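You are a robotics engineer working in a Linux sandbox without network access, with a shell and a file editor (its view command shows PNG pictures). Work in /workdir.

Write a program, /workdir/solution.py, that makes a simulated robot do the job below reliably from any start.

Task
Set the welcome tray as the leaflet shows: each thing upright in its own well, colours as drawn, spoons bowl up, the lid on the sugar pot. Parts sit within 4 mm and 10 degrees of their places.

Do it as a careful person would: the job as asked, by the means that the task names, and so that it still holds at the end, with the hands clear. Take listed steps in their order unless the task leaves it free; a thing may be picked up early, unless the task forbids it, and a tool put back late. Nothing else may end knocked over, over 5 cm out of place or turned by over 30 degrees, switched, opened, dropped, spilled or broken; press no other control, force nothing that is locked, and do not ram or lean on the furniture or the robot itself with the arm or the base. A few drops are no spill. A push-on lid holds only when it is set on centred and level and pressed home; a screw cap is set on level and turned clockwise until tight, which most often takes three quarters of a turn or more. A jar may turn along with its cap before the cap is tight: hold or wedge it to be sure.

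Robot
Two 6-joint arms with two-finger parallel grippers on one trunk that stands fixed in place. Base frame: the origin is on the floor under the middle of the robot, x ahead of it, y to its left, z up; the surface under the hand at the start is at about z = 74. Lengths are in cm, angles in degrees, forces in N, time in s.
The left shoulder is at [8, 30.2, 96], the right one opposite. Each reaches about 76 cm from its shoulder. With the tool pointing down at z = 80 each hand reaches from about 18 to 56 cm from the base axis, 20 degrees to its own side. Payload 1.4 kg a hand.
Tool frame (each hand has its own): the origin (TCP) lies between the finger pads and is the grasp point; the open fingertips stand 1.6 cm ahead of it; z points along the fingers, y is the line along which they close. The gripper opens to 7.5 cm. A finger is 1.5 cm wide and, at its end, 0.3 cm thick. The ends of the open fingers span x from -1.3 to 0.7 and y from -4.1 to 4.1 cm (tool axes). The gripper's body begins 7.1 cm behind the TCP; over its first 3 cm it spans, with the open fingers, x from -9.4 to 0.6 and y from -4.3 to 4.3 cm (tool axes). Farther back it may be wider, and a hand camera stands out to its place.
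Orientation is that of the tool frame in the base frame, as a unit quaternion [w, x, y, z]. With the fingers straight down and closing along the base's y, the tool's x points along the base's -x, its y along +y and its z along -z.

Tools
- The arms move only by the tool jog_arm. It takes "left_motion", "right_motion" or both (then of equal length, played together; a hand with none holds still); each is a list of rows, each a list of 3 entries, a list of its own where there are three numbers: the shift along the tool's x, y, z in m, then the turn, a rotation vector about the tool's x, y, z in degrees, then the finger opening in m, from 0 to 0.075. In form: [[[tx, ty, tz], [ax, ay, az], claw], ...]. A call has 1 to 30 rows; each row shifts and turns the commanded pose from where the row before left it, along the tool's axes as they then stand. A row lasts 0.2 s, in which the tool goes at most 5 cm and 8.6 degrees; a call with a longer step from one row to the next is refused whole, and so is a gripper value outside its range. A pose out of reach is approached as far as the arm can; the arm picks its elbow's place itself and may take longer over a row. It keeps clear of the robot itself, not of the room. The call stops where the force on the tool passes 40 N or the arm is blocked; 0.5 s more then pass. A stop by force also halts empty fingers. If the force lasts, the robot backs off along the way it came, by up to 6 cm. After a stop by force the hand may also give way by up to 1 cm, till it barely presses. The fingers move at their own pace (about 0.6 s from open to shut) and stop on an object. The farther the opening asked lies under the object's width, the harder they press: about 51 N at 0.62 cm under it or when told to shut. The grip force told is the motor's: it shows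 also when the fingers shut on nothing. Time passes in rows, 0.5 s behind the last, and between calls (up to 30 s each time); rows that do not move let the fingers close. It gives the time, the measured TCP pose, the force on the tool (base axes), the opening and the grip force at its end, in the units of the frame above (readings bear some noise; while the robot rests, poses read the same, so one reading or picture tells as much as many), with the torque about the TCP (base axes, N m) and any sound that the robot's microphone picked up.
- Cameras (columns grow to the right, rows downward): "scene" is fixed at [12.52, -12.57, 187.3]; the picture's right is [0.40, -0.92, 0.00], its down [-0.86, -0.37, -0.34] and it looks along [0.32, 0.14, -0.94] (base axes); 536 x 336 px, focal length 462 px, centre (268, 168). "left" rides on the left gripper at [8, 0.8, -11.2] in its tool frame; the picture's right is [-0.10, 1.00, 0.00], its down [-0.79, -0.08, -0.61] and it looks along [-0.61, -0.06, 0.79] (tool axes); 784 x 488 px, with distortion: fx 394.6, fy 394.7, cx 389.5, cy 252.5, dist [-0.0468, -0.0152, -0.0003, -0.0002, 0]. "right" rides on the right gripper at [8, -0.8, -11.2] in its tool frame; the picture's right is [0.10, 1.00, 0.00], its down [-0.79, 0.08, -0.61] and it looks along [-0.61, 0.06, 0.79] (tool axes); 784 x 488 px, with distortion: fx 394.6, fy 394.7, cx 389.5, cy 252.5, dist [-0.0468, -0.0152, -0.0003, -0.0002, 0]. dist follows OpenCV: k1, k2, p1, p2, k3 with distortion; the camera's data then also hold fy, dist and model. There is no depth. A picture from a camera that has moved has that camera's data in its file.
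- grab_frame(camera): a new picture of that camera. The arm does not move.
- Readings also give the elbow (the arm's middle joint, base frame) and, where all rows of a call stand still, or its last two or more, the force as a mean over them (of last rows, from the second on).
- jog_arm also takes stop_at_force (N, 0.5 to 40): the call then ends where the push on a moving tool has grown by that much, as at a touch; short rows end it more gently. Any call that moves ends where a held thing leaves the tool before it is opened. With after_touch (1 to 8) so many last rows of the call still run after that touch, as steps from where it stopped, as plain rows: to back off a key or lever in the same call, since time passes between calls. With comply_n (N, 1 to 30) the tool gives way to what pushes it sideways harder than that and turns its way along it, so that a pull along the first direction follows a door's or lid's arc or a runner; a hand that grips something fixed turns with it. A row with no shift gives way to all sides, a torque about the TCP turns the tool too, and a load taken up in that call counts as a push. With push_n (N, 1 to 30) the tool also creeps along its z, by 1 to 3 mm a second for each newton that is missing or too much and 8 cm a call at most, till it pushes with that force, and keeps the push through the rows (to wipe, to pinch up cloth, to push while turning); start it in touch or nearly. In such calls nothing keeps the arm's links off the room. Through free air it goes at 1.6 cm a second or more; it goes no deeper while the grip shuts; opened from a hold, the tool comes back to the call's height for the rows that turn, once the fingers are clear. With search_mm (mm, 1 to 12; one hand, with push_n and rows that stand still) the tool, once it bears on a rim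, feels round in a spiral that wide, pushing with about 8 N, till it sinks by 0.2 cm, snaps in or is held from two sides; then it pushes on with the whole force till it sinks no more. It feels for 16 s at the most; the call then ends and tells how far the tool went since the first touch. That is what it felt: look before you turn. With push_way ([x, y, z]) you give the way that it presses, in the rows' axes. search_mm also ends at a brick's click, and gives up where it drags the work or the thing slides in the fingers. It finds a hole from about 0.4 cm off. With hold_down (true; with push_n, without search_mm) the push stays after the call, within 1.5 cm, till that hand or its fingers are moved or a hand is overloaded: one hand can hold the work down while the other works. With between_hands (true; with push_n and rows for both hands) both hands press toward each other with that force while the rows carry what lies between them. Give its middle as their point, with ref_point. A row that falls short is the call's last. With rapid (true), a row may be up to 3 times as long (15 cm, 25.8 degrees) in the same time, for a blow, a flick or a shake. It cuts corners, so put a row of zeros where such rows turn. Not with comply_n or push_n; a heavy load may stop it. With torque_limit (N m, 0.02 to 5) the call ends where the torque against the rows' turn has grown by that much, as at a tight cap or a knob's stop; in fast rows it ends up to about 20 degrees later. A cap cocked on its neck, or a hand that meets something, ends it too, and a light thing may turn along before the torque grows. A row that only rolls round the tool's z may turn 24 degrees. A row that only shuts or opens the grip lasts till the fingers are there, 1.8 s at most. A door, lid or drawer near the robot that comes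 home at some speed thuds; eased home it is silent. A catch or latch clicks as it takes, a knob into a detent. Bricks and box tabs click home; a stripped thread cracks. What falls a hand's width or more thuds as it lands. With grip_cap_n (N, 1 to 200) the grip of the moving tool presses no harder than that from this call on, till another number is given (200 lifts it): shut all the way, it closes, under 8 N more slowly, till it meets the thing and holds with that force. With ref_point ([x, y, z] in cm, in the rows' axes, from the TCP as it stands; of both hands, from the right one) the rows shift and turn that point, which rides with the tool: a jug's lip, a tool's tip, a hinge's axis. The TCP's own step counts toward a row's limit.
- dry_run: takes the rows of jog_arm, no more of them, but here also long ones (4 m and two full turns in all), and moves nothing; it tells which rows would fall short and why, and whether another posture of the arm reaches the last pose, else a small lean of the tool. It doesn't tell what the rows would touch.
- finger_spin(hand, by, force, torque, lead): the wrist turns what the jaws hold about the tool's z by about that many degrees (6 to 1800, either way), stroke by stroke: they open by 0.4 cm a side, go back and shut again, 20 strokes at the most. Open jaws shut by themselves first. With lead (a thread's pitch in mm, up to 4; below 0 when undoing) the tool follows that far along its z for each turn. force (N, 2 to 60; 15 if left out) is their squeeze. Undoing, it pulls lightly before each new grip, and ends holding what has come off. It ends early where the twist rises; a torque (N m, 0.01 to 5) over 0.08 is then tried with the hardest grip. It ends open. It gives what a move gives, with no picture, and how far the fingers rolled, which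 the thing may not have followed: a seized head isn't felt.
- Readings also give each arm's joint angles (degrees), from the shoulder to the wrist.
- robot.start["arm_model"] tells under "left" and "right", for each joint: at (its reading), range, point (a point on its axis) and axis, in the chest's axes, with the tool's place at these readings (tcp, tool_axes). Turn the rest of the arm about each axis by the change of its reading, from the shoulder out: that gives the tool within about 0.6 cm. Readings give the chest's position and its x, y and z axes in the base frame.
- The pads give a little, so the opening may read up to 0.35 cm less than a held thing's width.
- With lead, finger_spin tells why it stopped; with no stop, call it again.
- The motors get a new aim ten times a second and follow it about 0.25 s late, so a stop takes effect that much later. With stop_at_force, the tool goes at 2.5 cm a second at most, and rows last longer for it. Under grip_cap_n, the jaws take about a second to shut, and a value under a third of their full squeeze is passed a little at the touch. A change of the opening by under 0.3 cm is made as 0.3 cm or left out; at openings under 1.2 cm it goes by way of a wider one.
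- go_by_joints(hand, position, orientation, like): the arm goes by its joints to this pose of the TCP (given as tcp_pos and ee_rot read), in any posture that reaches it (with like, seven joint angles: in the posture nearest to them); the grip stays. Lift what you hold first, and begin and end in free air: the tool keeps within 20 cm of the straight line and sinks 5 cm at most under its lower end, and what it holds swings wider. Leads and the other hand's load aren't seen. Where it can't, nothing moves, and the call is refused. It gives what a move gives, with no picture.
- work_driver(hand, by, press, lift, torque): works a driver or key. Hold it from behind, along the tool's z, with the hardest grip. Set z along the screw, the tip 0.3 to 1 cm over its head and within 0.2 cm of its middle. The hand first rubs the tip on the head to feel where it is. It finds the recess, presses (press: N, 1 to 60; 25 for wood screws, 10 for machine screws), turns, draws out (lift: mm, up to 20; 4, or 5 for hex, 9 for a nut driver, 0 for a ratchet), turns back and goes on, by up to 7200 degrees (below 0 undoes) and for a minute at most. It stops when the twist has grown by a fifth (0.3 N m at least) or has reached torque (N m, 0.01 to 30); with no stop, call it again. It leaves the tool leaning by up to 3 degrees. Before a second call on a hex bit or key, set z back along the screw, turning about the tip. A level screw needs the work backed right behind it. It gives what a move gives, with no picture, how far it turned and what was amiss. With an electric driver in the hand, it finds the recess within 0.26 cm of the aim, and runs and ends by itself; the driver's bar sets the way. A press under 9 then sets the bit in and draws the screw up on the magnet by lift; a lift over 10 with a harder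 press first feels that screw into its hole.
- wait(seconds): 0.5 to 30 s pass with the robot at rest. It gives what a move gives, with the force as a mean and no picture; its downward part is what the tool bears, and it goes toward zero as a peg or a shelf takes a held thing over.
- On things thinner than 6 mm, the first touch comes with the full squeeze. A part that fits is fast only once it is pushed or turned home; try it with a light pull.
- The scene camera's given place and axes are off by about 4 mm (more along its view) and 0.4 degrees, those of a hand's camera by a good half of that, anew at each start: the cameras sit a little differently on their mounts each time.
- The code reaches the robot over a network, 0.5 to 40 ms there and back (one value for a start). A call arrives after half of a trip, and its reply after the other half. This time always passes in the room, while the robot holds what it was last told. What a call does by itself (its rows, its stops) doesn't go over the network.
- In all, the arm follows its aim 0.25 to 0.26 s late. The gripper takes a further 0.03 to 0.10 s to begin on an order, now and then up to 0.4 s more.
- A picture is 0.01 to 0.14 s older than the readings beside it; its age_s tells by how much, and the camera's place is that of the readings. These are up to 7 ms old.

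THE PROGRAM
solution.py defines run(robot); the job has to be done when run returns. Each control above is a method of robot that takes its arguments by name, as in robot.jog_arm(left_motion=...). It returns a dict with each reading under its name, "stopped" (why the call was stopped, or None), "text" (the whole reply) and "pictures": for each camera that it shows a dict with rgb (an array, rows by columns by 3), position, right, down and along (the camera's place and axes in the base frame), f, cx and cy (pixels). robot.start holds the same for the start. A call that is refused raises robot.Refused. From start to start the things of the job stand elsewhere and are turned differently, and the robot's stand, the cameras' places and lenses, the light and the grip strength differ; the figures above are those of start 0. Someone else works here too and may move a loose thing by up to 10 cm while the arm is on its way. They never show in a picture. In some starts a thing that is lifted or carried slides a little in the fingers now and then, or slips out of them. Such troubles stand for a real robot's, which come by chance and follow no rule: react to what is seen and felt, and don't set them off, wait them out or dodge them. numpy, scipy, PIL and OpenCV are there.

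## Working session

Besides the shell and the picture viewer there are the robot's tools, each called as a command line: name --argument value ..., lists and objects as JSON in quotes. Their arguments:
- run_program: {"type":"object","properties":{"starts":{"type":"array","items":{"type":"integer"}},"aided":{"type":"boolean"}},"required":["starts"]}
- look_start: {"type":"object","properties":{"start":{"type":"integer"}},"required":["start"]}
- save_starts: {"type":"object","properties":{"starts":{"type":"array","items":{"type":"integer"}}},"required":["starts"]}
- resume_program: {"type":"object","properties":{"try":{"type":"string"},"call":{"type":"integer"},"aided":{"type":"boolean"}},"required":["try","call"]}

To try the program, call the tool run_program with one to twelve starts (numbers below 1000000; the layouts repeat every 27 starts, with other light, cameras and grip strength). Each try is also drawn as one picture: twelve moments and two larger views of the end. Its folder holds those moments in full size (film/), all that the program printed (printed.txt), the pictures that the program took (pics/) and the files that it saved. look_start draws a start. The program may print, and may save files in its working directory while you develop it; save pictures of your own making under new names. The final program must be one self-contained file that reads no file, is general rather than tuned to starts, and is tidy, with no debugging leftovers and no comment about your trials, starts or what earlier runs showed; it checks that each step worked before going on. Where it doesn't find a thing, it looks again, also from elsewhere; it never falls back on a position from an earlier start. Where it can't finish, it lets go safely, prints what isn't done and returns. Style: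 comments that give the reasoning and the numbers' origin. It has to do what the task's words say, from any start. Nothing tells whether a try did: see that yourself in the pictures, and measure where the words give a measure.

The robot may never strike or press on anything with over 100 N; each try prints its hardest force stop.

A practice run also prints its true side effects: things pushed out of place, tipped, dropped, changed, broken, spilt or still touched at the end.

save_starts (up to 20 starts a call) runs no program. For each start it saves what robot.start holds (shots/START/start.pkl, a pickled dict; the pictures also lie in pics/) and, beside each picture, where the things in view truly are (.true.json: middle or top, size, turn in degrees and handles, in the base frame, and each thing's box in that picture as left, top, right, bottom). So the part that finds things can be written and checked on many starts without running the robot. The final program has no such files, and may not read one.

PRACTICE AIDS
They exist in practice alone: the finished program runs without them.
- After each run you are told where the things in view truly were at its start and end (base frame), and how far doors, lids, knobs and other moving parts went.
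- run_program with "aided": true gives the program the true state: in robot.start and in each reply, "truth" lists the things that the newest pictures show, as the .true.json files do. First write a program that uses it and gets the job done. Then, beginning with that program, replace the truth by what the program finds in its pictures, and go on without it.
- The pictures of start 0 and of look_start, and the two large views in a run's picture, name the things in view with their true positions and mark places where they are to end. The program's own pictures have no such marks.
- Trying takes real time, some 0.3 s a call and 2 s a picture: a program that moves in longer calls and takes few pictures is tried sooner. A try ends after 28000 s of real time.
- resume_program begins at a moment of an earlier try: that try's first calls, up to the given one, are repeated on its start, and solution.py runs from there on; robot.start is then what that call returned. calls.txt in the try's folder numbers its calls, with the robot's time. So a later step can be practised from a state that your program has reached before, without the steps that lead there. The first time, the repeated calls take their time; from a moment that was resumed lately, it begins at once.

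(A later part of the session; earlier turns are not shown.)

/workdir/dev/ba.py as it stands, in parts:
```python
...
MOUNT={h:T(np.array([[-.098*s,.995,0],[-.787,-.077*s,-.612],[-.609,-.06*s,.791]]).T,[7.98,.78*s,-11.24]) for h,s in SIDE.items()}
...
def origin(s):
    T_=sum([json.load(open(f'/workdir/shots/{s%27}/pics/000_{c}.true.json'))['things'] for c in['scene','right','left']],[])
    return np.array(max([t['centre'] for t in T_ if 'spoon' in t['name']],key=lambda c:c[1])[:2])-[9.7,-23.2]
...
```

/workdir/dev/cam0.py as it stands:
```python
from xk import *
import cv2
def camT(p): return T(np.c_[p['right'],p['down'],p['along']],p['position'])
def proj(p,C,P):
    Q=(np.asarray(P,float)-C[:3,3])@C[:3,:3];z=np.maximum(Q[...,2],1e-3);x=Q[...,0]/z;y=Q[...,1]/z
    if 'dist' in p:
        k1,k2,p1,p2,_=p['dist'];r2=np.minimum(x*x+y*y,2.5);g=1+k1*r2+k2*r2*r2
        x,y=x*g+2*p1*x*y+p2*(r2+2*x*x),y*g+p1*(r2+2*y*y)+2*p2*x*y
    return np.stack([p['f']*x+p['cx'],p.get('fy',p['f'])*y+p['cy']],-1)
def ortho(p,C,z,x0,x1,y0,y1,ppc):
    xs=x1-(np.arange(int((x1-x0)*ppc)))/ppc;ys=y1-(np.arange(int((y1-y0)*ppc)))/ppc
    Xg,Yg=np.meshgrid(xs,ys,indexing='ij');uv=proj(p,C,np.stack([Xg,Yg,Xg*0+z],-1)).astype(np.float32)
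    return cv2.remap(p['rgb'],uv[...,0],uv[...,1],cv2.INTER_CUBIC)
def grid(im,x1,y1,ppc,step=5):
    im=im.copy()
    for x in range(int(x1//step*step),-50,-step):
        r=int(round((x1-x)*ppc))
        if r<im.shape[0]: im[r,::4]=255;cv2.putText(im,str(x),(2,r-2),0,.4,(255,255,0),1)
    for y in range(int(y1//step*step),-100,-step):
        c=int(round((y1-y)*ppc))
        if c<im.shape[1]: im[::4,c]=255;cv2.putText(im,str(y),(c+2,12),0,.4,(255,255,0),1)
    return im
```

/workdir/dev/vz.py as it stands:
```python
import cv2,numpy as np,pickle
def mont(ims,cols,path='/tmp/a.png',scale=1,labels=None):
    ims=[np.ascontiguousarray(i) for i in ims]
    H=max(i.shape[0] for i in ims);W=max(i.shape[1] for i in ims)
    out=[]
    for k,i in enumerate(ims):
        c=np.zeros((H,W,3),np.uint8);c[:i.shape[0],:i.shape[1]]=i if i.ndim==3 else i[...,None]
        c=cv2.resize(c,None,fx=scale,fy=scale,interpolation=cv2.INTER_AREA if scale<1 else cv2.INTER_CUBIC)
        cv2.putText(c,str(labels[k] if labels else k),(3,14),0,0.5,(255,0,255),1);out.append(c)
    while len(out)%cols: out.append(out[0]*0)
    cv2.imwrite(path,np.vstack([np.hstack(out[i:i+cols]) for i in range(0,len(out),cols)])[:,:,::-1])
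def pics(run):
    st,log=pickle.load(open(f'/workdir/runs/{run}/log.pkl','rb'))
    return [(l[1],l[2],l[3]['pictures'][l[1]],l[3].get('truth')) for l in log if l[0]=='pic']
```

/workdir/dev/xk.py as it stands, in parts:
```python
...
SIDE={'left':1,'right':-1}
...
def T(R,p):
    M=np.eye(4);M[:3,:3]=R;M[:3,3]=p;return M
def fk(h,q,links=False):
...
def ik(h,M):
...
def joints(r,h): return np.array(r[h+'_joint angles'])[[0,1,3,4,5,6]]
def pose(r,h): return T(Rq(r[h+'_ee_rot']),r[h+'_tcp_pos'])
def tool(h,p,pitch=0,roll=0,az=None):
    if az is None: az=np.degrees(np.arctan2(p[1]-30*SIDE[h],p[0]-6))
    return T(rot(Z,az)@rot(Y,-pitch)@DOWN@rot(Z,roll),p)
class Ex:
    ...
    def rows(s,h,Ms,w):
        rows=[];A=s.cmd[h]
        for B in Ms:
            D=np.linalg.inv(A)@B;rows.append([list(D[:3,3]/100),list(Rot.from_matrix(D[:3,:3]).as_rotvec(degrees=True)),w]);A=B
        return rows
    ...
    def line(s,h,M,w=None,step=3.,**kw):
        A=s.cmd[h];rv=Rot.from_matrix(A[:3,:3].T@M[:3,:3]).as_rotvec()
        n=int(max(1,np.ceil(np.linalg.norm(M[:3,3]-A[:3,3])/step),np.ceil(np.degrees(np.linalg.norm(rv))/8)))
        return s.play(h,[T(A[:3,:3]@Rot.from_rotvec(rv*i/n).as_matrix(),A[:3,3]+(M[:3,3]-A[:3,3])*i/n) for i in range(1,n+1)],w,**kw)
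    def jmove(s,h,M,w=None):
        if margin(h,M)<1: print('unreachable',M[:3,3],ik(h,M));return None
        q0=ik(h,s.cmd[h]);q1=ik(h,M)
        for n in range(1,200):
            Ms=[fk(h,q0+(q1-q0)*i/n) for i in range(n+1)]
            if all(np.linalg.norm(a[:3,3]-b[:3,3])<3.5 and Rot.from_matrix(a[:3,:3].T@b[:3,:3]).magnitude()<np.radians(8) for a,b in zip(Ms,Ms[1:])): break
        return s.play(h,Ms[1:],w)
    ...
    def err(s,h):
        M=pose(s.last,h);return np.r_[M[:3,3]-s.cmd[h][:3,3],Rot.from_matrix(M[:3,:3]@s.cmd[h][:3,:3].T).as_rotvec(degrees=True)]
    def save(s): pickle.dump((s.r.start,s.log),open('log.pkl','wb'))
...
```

```bash
cd /workdir/dev; cat > t3.py <<'E'
from ba import *
from scipy.optimize import minimize
th,V=pickle.load(open('ba.pkl','rb'))
G={}
def sk(a): return np.array([[0,-a[2],a[1]],[a[2],0,-a[0]],[-a[1],a[0],0]])
prev={}
for run in ['005_start2','005_start11','006_start2']:
    st,log=pickle.load(open(f'/workdir/runs/{run}/log.pkl','rb'));q={h:joints(st,h) for h in SIDE};sg={h:np.zeros(6) for h in SIDE}
    for l in log:
        if l[0]=='move':
            h=l[1];n=joints(l[3],h);d=n-q[h];sg[h]=np.clip(sg[h]+d/.3,-1,1);q[h]=n;prev[(run,l[3]['t'])]=dict(sg)
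for v in V[27:]:
    if v['n']<150: continue
    h=v['h'];org=np.r_[origin(v['s'])+[.14,-.16],0.06];Mi=np.linalg.inv(MOUNT[h])
    C=v['C'].copy();C[:3,3]+=org;A=camT(v['p'])@Mi;B=C@Mi;q=ik(h,A);M,L=fk(h,q,True);p=M[:3,3];R=M[:3,:3]
    Jq=np.array([np.r_[np.cross(a,p-o)*np.pi/180,a] for o,a in L]).T
    com=[((L[1][0]+L[2][0])/2,1.5),((L[2][0]+L[3][0])/2,1.),(L[4][0],.5),(p-10*R[:,2]-4.4*R[:,0],1.)]
    tau=np.array([sum(np.cross(c-o,-Z*m*.0981)@a for c,m in com[[9,0,1,2,3,3][i]:]) for i,(o,a) in enumerate(L)])
    sg=prev[(v['run'],v['r']['t'])][h]
    F=dict(off=Jq,toolp=np.r_[R,0*R],toolr=np.r_[0*R,R],basep=np.r_[np.eye(3),0*R],baser=np.r_[-sk(p-[40,0,77])*np.pi/180,np.eye(3)],grav=(Jq*tau)[:,1:4],back=Jq*sg,scale=Jq*(q-[30,35,80,60,90,0])/57)
    y=np.r_[B[:3,3]-A[:3,3],Rot.from_matrix(B[:3,:3]@A[:3,:3].T).as_rotvec(degrees=True)]
    G.setdefault((v['s'],h),[]).append((F,y,Jq))
names=list(F)
def nll(x,show=False):
    s=np.exp(x);t=0
    for k,g in G.items():
        F=np.vstack([np.hstack([f[n]*s[i] for i,n in enumerate(names)]) for f,_,_ in g]);y=np.hstack([a[1] for a in g])
        from scipy.linalg import block_diag
        K=F@F.T+block_diag(*[J@J.T*s[-3]**2+np.diag([s[-2]**2]*3+[s[-1]**2]*3) for _,_,J in g]);Ki=np.linalg.inv(K);t+=y@Ki@y+np.linalg.slogdet(K)[1]
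        if show:
            a=Ki@y;loo=np.array([np.linalg.solve(Ki[i:i+6,i:i+6],a[i:i+6]) for i in range(0,len(y),6)]);print(k,len(g),'loo rms',np.sqrt((loo**2).mean(0)))
            w=F.T@a;j=0
            for i,n in enumerate(names): m=g[0][0][n].shape[1];print('   ',n,w[j:j+m]*s[i],end='');j+=m
            print()
    return t
o=minimize(nll,np.log([1,.3,1,.2,.2,.1,.2,.2,.1,.05,.1]),method='L-BFGS-B',bounds=[(-6,2)]*11);print(dict(zip(names+['nq','np','nr'],np.exp(o.x).round(3).tolist())));nll(o.x,True)
E
OMP_NUM_THREADS=1 python3 t3.py
```

```text
{'off': 1.541, 'toolp': 0.225, 'toolr': 0.111, 'basep': 0.583, 'baser': 0.549, 'grav': 0.188, 'back': 0.064, 'scale': 0.042, 'nq': 0.045, 'np': 0.03, 'nr': 0.049}
(2, 'left') 13 loo rms [0.05 0.04 0.09 0.12 0.08 0.08]
    off [-0.32 -0.26  0.08  0.46 -0.58 -0.58]    toolp [-0.28  0.26 -0.13]    toolr [-0.05 -0.11 -0.  ]    basep [0.09 0.35 0.06]    baser [ 0.22 -0.62 -0.19]    grav [0.05 0.04 0.08]    back [-0.09 -0.04 -0.02 -0.1  -0.06 -0.04]    scale [ 0.   -0.    0.01 -0.   -0.02 -0.02]
(2, 'right') 13 loo rms [0.03 0.06 0.02 0.08 0.08 0.11]
    off [ 1.22 -0.   -0.46 -2.67  2.01  2.04]    toolp [ 0.43 -0.03 -0.08]    toolr [ 0.03 -0.24  0.01]    basep [-1.09  0.    0.37]    baser [-0.01 -0.56 -0.35]    grav [0.04 0.11 0.34]    back [-0.12 -0.02 -0.02 -0.02 -0.08 -0.  ]    scale [ 0.03 -0.   -0.    0.   -0.   -0.02]
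(11, 'left') 9 loo rms [0.07 0.07 0.07 0.1  0.1  0.09]
    off [-1.24  0.67  0.29 -0.6  -3.09  2.15]    toolp [ 0.35  0.04 -0.22]    toolr [-0.01  0.07 -0.01]    basep [-0.33  1.04  0.32]    baser [ 0.9  -0.53 -0.24]    grav [-0.03  0.04  0.29]    back [-0.06  0.   -0.    0.   -0.05 -0.05]    scale [ 0.01  0.   -0.   -0.   -0.   -0.05]
(11, 'right') 10 loo rms [0.05 0.09 0.05 0.1  0.12 0.09]
    off [ 0.19  0.21  0.12 -1.85 -0.34  3.88]    toolp [ 0.11  0.01 -0.18]    toolr [-0.07 -0.08  0.02]    basep [-0.5  -0.14  0.56]    baser [-0.03 -0.76 -0.13]    grav [0.02 0.09 0.28]    back [-0.1  -0.01 -0.02 -0.06 -0.09 -0.04]    scale [-0.    0.    0.   -0.01 -0.   -0.02]
```

```bash
cd /workdir; cat > solution.py <<'E'
import sys; sys.path.insert(0,'/workdir/dev')
from xk import *
def run(robot):
    e=Ex(robot);out=open('out.txt','w')
    def pr(*a): print(*a,file=out,flush=True)
    e.jmove('right',tool('right',[24,-49,98]))
    h='left'
    e.jmove(h,tool(h,[44,0,95],20));e.jmove(h,tool(h,[44,0,90],20))
    rng=np.random.default_rng(1);M0=e.cmd[h].copy();q0=ik(h,M0)
    for k in range(60):
        q=q0+rng.normal(size=6)*np.array([.3,.4,.5,.6,.6,.6])*(1 if k%3 else 3)
        e.line(h,fk(h,q),0.0)
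    e.jmove(h,tool(h,[44,0,90],10));M=tool(h,[45.4,0,81],10);e.line(h,M)
    for k in range(14):
        M=M.copy();M[2,3]-=.3;e.line(h,M);pr('press',M[2,3].round(2),e.err(h),e.last[h+'_contact_force'])
    M=tool(h,[45.4,0,81],10);e.line(h,M);pr('up',e.err(h),e.last[h+'_contact_force'])
    for F in [3,6,10]:
        r=e.line(h,tool(h,[45.4,0,76],10),step=.5,stop_at_force=F);pr('stop',F,r['stopped'],r['t'],r[h+'_tcp_pos'],r[h+'_contact_force']);
        if F==3: pr(r['text'])
        e.line(h,e.cmd[h]);pr('  still',e.err(h),e.last[h+'_contact_force'])
        e.line(h,M);pr('  up',e.err(h),e.last[h+'_contact_force'],e.last['t'])
    e.jmove(h,tool(h,[30,10,97]))
    for nm,p,pi,ro in [('a',[19,5,77],0,0),('b',[19,5,77],0,-100),('c',[22,25,77],0,0),('d',[24,25,77],0,0),('e',[19,25,77],0,90),('f',[19,25,77],0,-90),('g',[22,5,77],30,0),('h',[19,5,77],0,60)]:
        B=tool(h,p,pi,ro);A=B.copy();A[2,3]=97
        Ms=[A]+[T(B[:3,:3],[p[0],p[1],z]) for z in range(96,76,-1)]
        r=robot.dry_run(left_motion=e.rows(h,Ms,.05));pr(nm,p,pi,ro,ik(h,B),{k:v for k,v in r.items() if k not in('pictures','truth','text')} if nm=='a' else '',r['text'][:400])
    e.save()
E
```

```text
(no output)
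```

run_program --starts '[2]'

```text
start 2: the program ran to its end; ended at 74 s after 98 calls; force stops 0; side effects: none; picture: runs/007_start2/film.png
truly, at the start (base frame, cm): blue tea carton middle [51.5, 15.9, 78.4], turned -90.0 degrees; green tea carton middle [50.7, 32.1, 78.4], turned 54.0 degrees; yellow tea carton middle [48.6, 23.1, 78.4], turned 133.0 degrees; shortbread packet middle [40.7, 34.9, 79.0], turned -103.0 degrees; shortbread packet middle [35.6, 23.8, 79.0], turned -163.0 degrees; small milk bottle middle [43.5, 17.0, 79.8], turned -90.0 degrees; mini red jam jar middle [27.5, 10.6, 77.4], turned -175.0 degrees; mini orange jam jar middle [24.5, 0.6, 77.4], turned -79.0 degrees; mini purple jam jar middle [30.2, 16.7, 77.4], turned 85.0 degrees; gold coffee capsule middle [26.3, 34.0, 76.7], turned 32.0 degrees; teal coffee capsule middle [37.4, 18.1, 76.7], turned 138.0 degrees; gold coffee capsule middle [24.4, 23.7, 76.7], turned -148.0 degrees; teal coffee capsule middle [26.1, -11.0, 76.7], turned -30.0 degrees; blue rimmed cup middle [26.3, -22.5, 78.1], turned -68.0 degrees; coffee spoon middle [52.4, -30.2, 80.9], turned -90.0 degrees; blue rimmed cup middle [29.4, -38.8, 78.1], turned -151.0 degrees
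truly, at the end (base frame, cm): blue tea carton middle [51.5, 15.9, 78.4], turned -90.0 degrees; green tea carton middle [50.7, 32.1, 78.4], turned 54.0 degrees; yellow tea carton middle [48.6, 23.1, 78.4], turned 133.0 degrees; shortbread packet middle [40.7, 34.9, 79.0], turned -103.0 degrees; shortbread packet middle [35.6, 23.8, 79.0], turned -163.0 degrees; small milk bottle middle [43.5, 17.0, 79.8], turned -90.0 degrees; mini red jam jar middle [27.5, 10.6, 77.4], turned -175.0 degrees; mini orange jam jar middle [24.5, 0.6, 77.4], turned -79.0 degrees; mini purple jam jar middle [30.2, 16.7, 77.4], turned 85.0 degrees; gold coffee capsule middle [26.3, 34.0, 76.7], turned 32.0 degrees; teal coffee capsule middle [37.4, 18.1, 76.7], turned 138.0 degrees; gold coffee capsule middle [24.4, 23.7, 76.7], turned -148.0 degrees; teal coffee capsule middle [26.1, -11.0, 76.7], turned -30.0 degrees; blue rimmed cup middle [26.3, -22.5, 78.1], turned -68.0 degrees; coffee spoon middle [52.4, -30.2, 80.9], turned -90.0 degrees; blue rimmed cup middle [29.4, -38.8, 78.1], turned -151.0 degrees
!! stopped in row 1 (left hand): the force on the tool changed by as much as was asked; the commanded pose now lies on the row's line, as far along as the tool got []
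!! stopped in row 2 (left hand): the force on the tool changed by as much as was asked; the commanded pose now lies on the row's line, as far along as the tool got []
!! stopped in row 9 (left hand): the force on the tool changed by as much as was asked; the commanded pose now lies on the row's line, as far along as the tool got []
```

```bash
cd /workdir; d=$(ls -d runs/*_start2 | tail -1); grep -v -E "^(right_|chest|left_(moment|width|finger|elbow))" $d/out.txt | cut -c1-420; cd dev; python3 - <<E
from xk import *
import cv2
st,log=pickle.load(open('../$d/log.pkl','rb'))
L=log[2:63];qc=np.array([ik('left',l[2]) for l in L]);qr=np.array([joints(l[3],'left') for l in L])
im=np.full((500,1500,3),255,np.uint8)
for j in range(6):
    x=qc[1:,j]-qr[:-1,j];y=qr[1:,j]-qc[1:,j];ox,oy=250+500*(j%3),125+250*(j//3)
    for g in np.arange(-2,2.1,.5): cv2.line(im,(ox+int(g*100),oy-110),(ox+int(g*100),oy+110),(220,220,220))
    for g in np.arange(-.6,.61,.2): cv2.line(im,(ox-200,oy-int(g*180)),(ox+200,oy-int(g*180)),(220,220,220) if abs(g)>.01 else (0,0,0))
    for a,b in zip(x,y): cv2.circle(im,(ox+int(np.clip(a,-2.3,2.3)*100),oy-int(b*180)),3,(255,0,0),-1)
cv2.imwrite('/tmp/a.png',im)
E
```

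```text
press 80.7 [ 0.04 -0.05  0.34 -0.1  -0.27 -0.09] [1.1, -1.5, -0.5]
press 80.4 [-0.04  0.04  0.28  0.05 -0.19 -0.04] [0.7, -1.0, 0.2]
press 80.1 [ 0.02 -0.05  0.41 -0.1  -0.27 -0.09] [-0.8, -0.2, 0.7]
press 79.8 [-0.04 -0.07  0.31 -0.06 -0.16 -0.2 ] [-0.2, 0.1, 0.8]
press 79.5 [-0.01 -0.05  0.3  -0.1  -0.27 -0.09] [1.0, -1.2, 0.6]
press 79.2 [-0.04 -0.07  0.25 -0.1  -0.27 -0.09] [0.9, -1.5, 1.1]
press 78.9 [-0.04 -0.06  0.4  -0.06 -0.16 -0.09] [3.2, -2.2, 2.1]
press 78.6 [-0.05 -0.05  0.63  0.05 -0.19 -0.04] [-2.2, 1.5, 2.4]
press 78.3 [-0.04 -0.04  0.92  0.05 -0.19 -0.04] [1.1, -2.0, 3.9]
press 78.0 [-0.04 -0.04  1.21  0.05 -0.19 -0.04] [0.6, -0.9, 5.7]
press 77.7 [-0.04 -0.04  1.49  0.05 -0.19 -0.04] [2.2, -2.0, 5.8]
press 77.4 [-0.03 -0.04  1.78  0.05 -0.19 -0.04] [0.8, -2.2, 7.0]
press 77.1 [-0.02 -0.01  2.05  0.05 -0.19 -0.04] [-2.6, 0.4, 8.8]
press 76.8 [-0.07 -0.09  2.33 -0.06 -0.16 -0.2 ] [0.7, -0.2, 11.3]
up [-0.18  0.12 -0.6   0.56  0.6  -0.16] [-4.9, 5.5, -0.2]
stop 3 stopped in row 1 (left hand): the force on the tool changed by as much as was asked; the commanded pose now lies on the row's line, as far along as the tool got 64.5 [45.41, 0.01, 80.41] [9.0, -7.6, -1.0]
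t: 64.5
left_tcp_pos: [45.41, 0.01, 80.41]
left_ee_rot: [0.081, 0.32, 0.944, -0.029]
left_contact_force: [9.0, -7.6, -1.0]
left_joint angles: [37.2, 60.1, 0.0, 53.5, 56.5, 89.9, -0.1]
left joints allow a turn about the tool's z of: [120.0, -120.0]
stopped in row 1 (left hand): the force on the tool changed by as much as was asked; the commanded pose now lies on the row's line, as far along as the tool got
  still [-0.09 -0.06  0.01  0.24  0.04  0.12] [-0.5, 0.0, 0.2]
  up [-0.07 -0.02 -0.46  0.38  0.06 -0.14] [4.5, -3.8, -0.8] 65.9
stop 6 stopped in row 2 (left hand): the force on the tool changed by as much as was asked; the commanded pose now lies on the row's line, as far along as the tool got 66.8 [45.42, -0.1, 80.54] [-6.8, 5.2, -0.1]
  still [ 0.06  0.01  0.07 -0.15 -0.07  0.1 ] [0.8, 0.4, -0.4]
  up [-0.09  0.07 -0.47  0.1   0.05  0.2 ] [1.8, -1.3, -0.4] 68.2
stop 10 stopped in row 9 (left hand): the force on the tool changed by as much as was asked; the commanded pose now lies on the row's line, as far along as the tool got 70.6 [45.29, -0.06, 79.27] [-2.3, 2.6, -0.3]
  still [ 0.04  0.    0.03  0.06 -0.14  0.12] [0.6, -0.9, -0.2]
  up [-0.02  0.06 -0.28  0.17  0.27  0.31] [3.8, -2.7, -1.3] 72.0
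a [19, 5, 77] 0 0 [ 62.53  29.27 120.02  30.71  90.     0.  ] {'stopped': None, 'left hand would fall short': "row 19, 20, 21 (row 19: the arm would meet the robot's body; short by 0.6 cm and 0.0 degrees; no clear posture reaches the last pose from here; it does with the tool turned by [-7.0, 13.0, 0.0] degrees about the base axes)"} left hand would fall short: row 19, 20, 21 (row 19: the arm would meet the robot's b
b [19, 5, 77] 0 -100 [ 53.54  21.69 132.71  25.6   90.    91.02]  every row is in reach
c [22, 25, 77] 0 0 [ 17.35  10.97 148.7   20.34  90.     0.  ]  left hand would fall short: row 14, 15, 16, 17, 18, 19, 20, 21 (row 14: the arm would meet the robot's body; short by 1.3 cm and 0.0 degrees; another posture of the arm reaches the last pose)
d [24, 25, 77] 0 0 [ 15.52  14.2  144.18  21.63  90.    -0.  ]  every row is in reach
e [19, 25, 77] 0 90 [ 38.57  -1.77 163.38  18.38  90.   -72.47]  left hand would fall short: row 15, 16, 17, 18, 19, 20, 21 (row 15: the arm would meet the robot's body; short by 0.4 cm and 0.0 degrees; no clear posture reaches the last pose from here; it does with the tool turned by [-12.0, 27.0, 0.0] degrees about the base axes)
f [19, 25, 77] 0 -90 [  3.51  -1.77 163.38  18.38  90.    72.47]  left hand would fall short: row 20, 21 (row 20: the arm would meet the robot's body; short by 1.0 cm and 0.0 degrees; no clear posture reaches the last pose from here; it does with the tool turned by [-6.0, 14.0, 0.0] degrees about the base axes)
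g [22, 5, 77] 30 0 [ 57.38  14.11 148.52 -12.63  90.     0.  ]  left hand would fall short: row 17, 18, 19, 20, 21 (row 17: the arm would meet the robot's body; short by 0.4 cm and 0.0 degrees; no clear posture reaches the last pose from here; it does with the tool turned by [-7.0, 11.0, -7.0] degrees about the base axes)
h [19, 5, 77] 0 60 [ 69.68  26.18 125.3   28.52  90.   -52.85]  left hand would fall short: row 15, 16, 17, 18, 19, 20, 21 (row 15: the arm would meet the robot's body; short by 1.0 cm and 0.0 degrees; no clear posture reaches the last pose from here)
```

View /tmp/a.png

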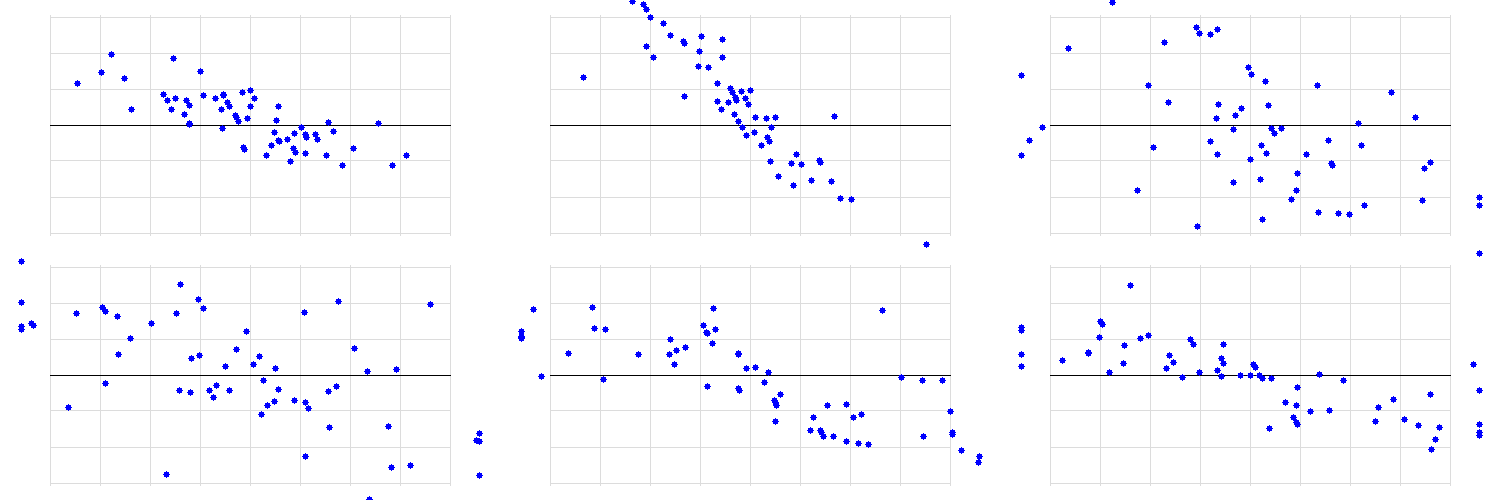

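```bash
cd /workdir/dev; cat > t4.py <<'E'
from ba import *
th,V=pickle.load(open('ba.pkl','rb'))
out=[]
for s in [1,18,2,17]:
    v=V[s];C=v['C'].copy();C[:2,3]+=origin(s)+[.14,-.16]
    out.append(grid((255*(ortho(v['p'],C,89.3,-18,18,-55,55,7)/255.)**.5).astype(np.uint8),18,55,7))
# leaflet: triangulate corners from scene pictures
def tri(obs):
    A=np.zeros((3,3));b=np.zeros(3)
    for s,u,w in obs:
        v=V[s];p=v['p'];d=v['C'][:3,:3]@[(u-p['cx'])/p['f'],(w-p['cy'])/p['f'],1];d/=np.linalg.norm(d);M=np.eye(3)-np.outer(d,d);A+=M;b+=M@v['C'][:3,3]
    return np.linalg.solve(A,b)
print('TL',tri([(9,179,23),(14,1280-1072,354-336),(2,1131-1072,164),(5,1133-1072,512-336),(24,1146-1072,790-672)]))
print('TR',tri([(9,306,45),(14,1388-1072,407-336),(2,1239-1072,100),(5,1234-1072,416-336),(18,389,73),(24,1259-1072,705-672)]))
print('BL',tri([(2,1238-1072,260),(5,1219-1072,595-336),(24,1192-1072,850-672),(1,675-536,157)]))
print('BR',tri([(9,292,133),(2,1300-1072,173),(5,1284-1072,491-336),(18,334,153),(24,1301-1072,774-672),(1,786-536,96)]))
mont(out,2)
E
python3 t4.py
```

```text
TL [ 36.07  43.55 101.25]
TR [ 31.76   2.36 101.41]
BL [20.13 44.38 76.9 ]
BR [17.17  1.81 75.1 ]
```

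View /tmp/a.png

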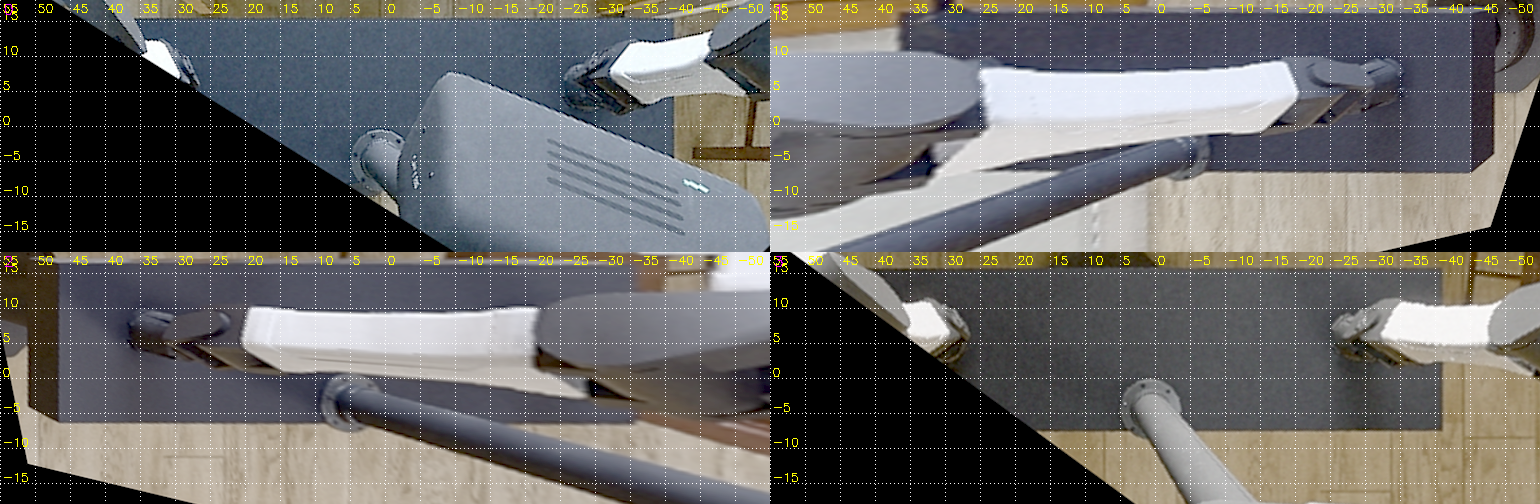

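```bash
mkdir -p /workdir/src; cd /workdir/dev; df -h /workdir | tail -1; python3 - <<'E'
from cam0 import *;from vz import *
for h in SIDE:
    A=[]
    for s in range(27):
        d=pickle.load(open(f'../shots/{s}/start.pkl','rb'));A.append(np.linalg.inv(pose(d,h))@camT(d['pictures'][h]))
    A=np.array(A);np.set_printoptions(precision=4);print(h,A.mean(0)[:3].T,A.std(0)[:3,3],Rot.from_matrix(A.mean(0)[:3,:3]).as_euler('ZYZ',degrees=True))
E
```

```text
/dev/vda        252G  2.1G   80G   3% /
left [[ -0.0978   0.9952  -0.    ]
 [ -0.787   -0.0773  -0.6121]
 [ -0.6091  -0.0598   0.7908]
 [  7.9494   0.7844 -11.284 ]] [0.0419 0.0528 0.022 ] [-174.3913   37.7397  -89.998 ]
right [[  0.097    0.9953  -0.0003]
 [ -0.7871   0.0766  -0.6121]
 [ -0.6092   0.0596   0.7908]
 [  7.9541  -0.7744 -11.2006]] [0.0176 0.0174 0.0158] [174.408   37.7428 -89.9711]
```

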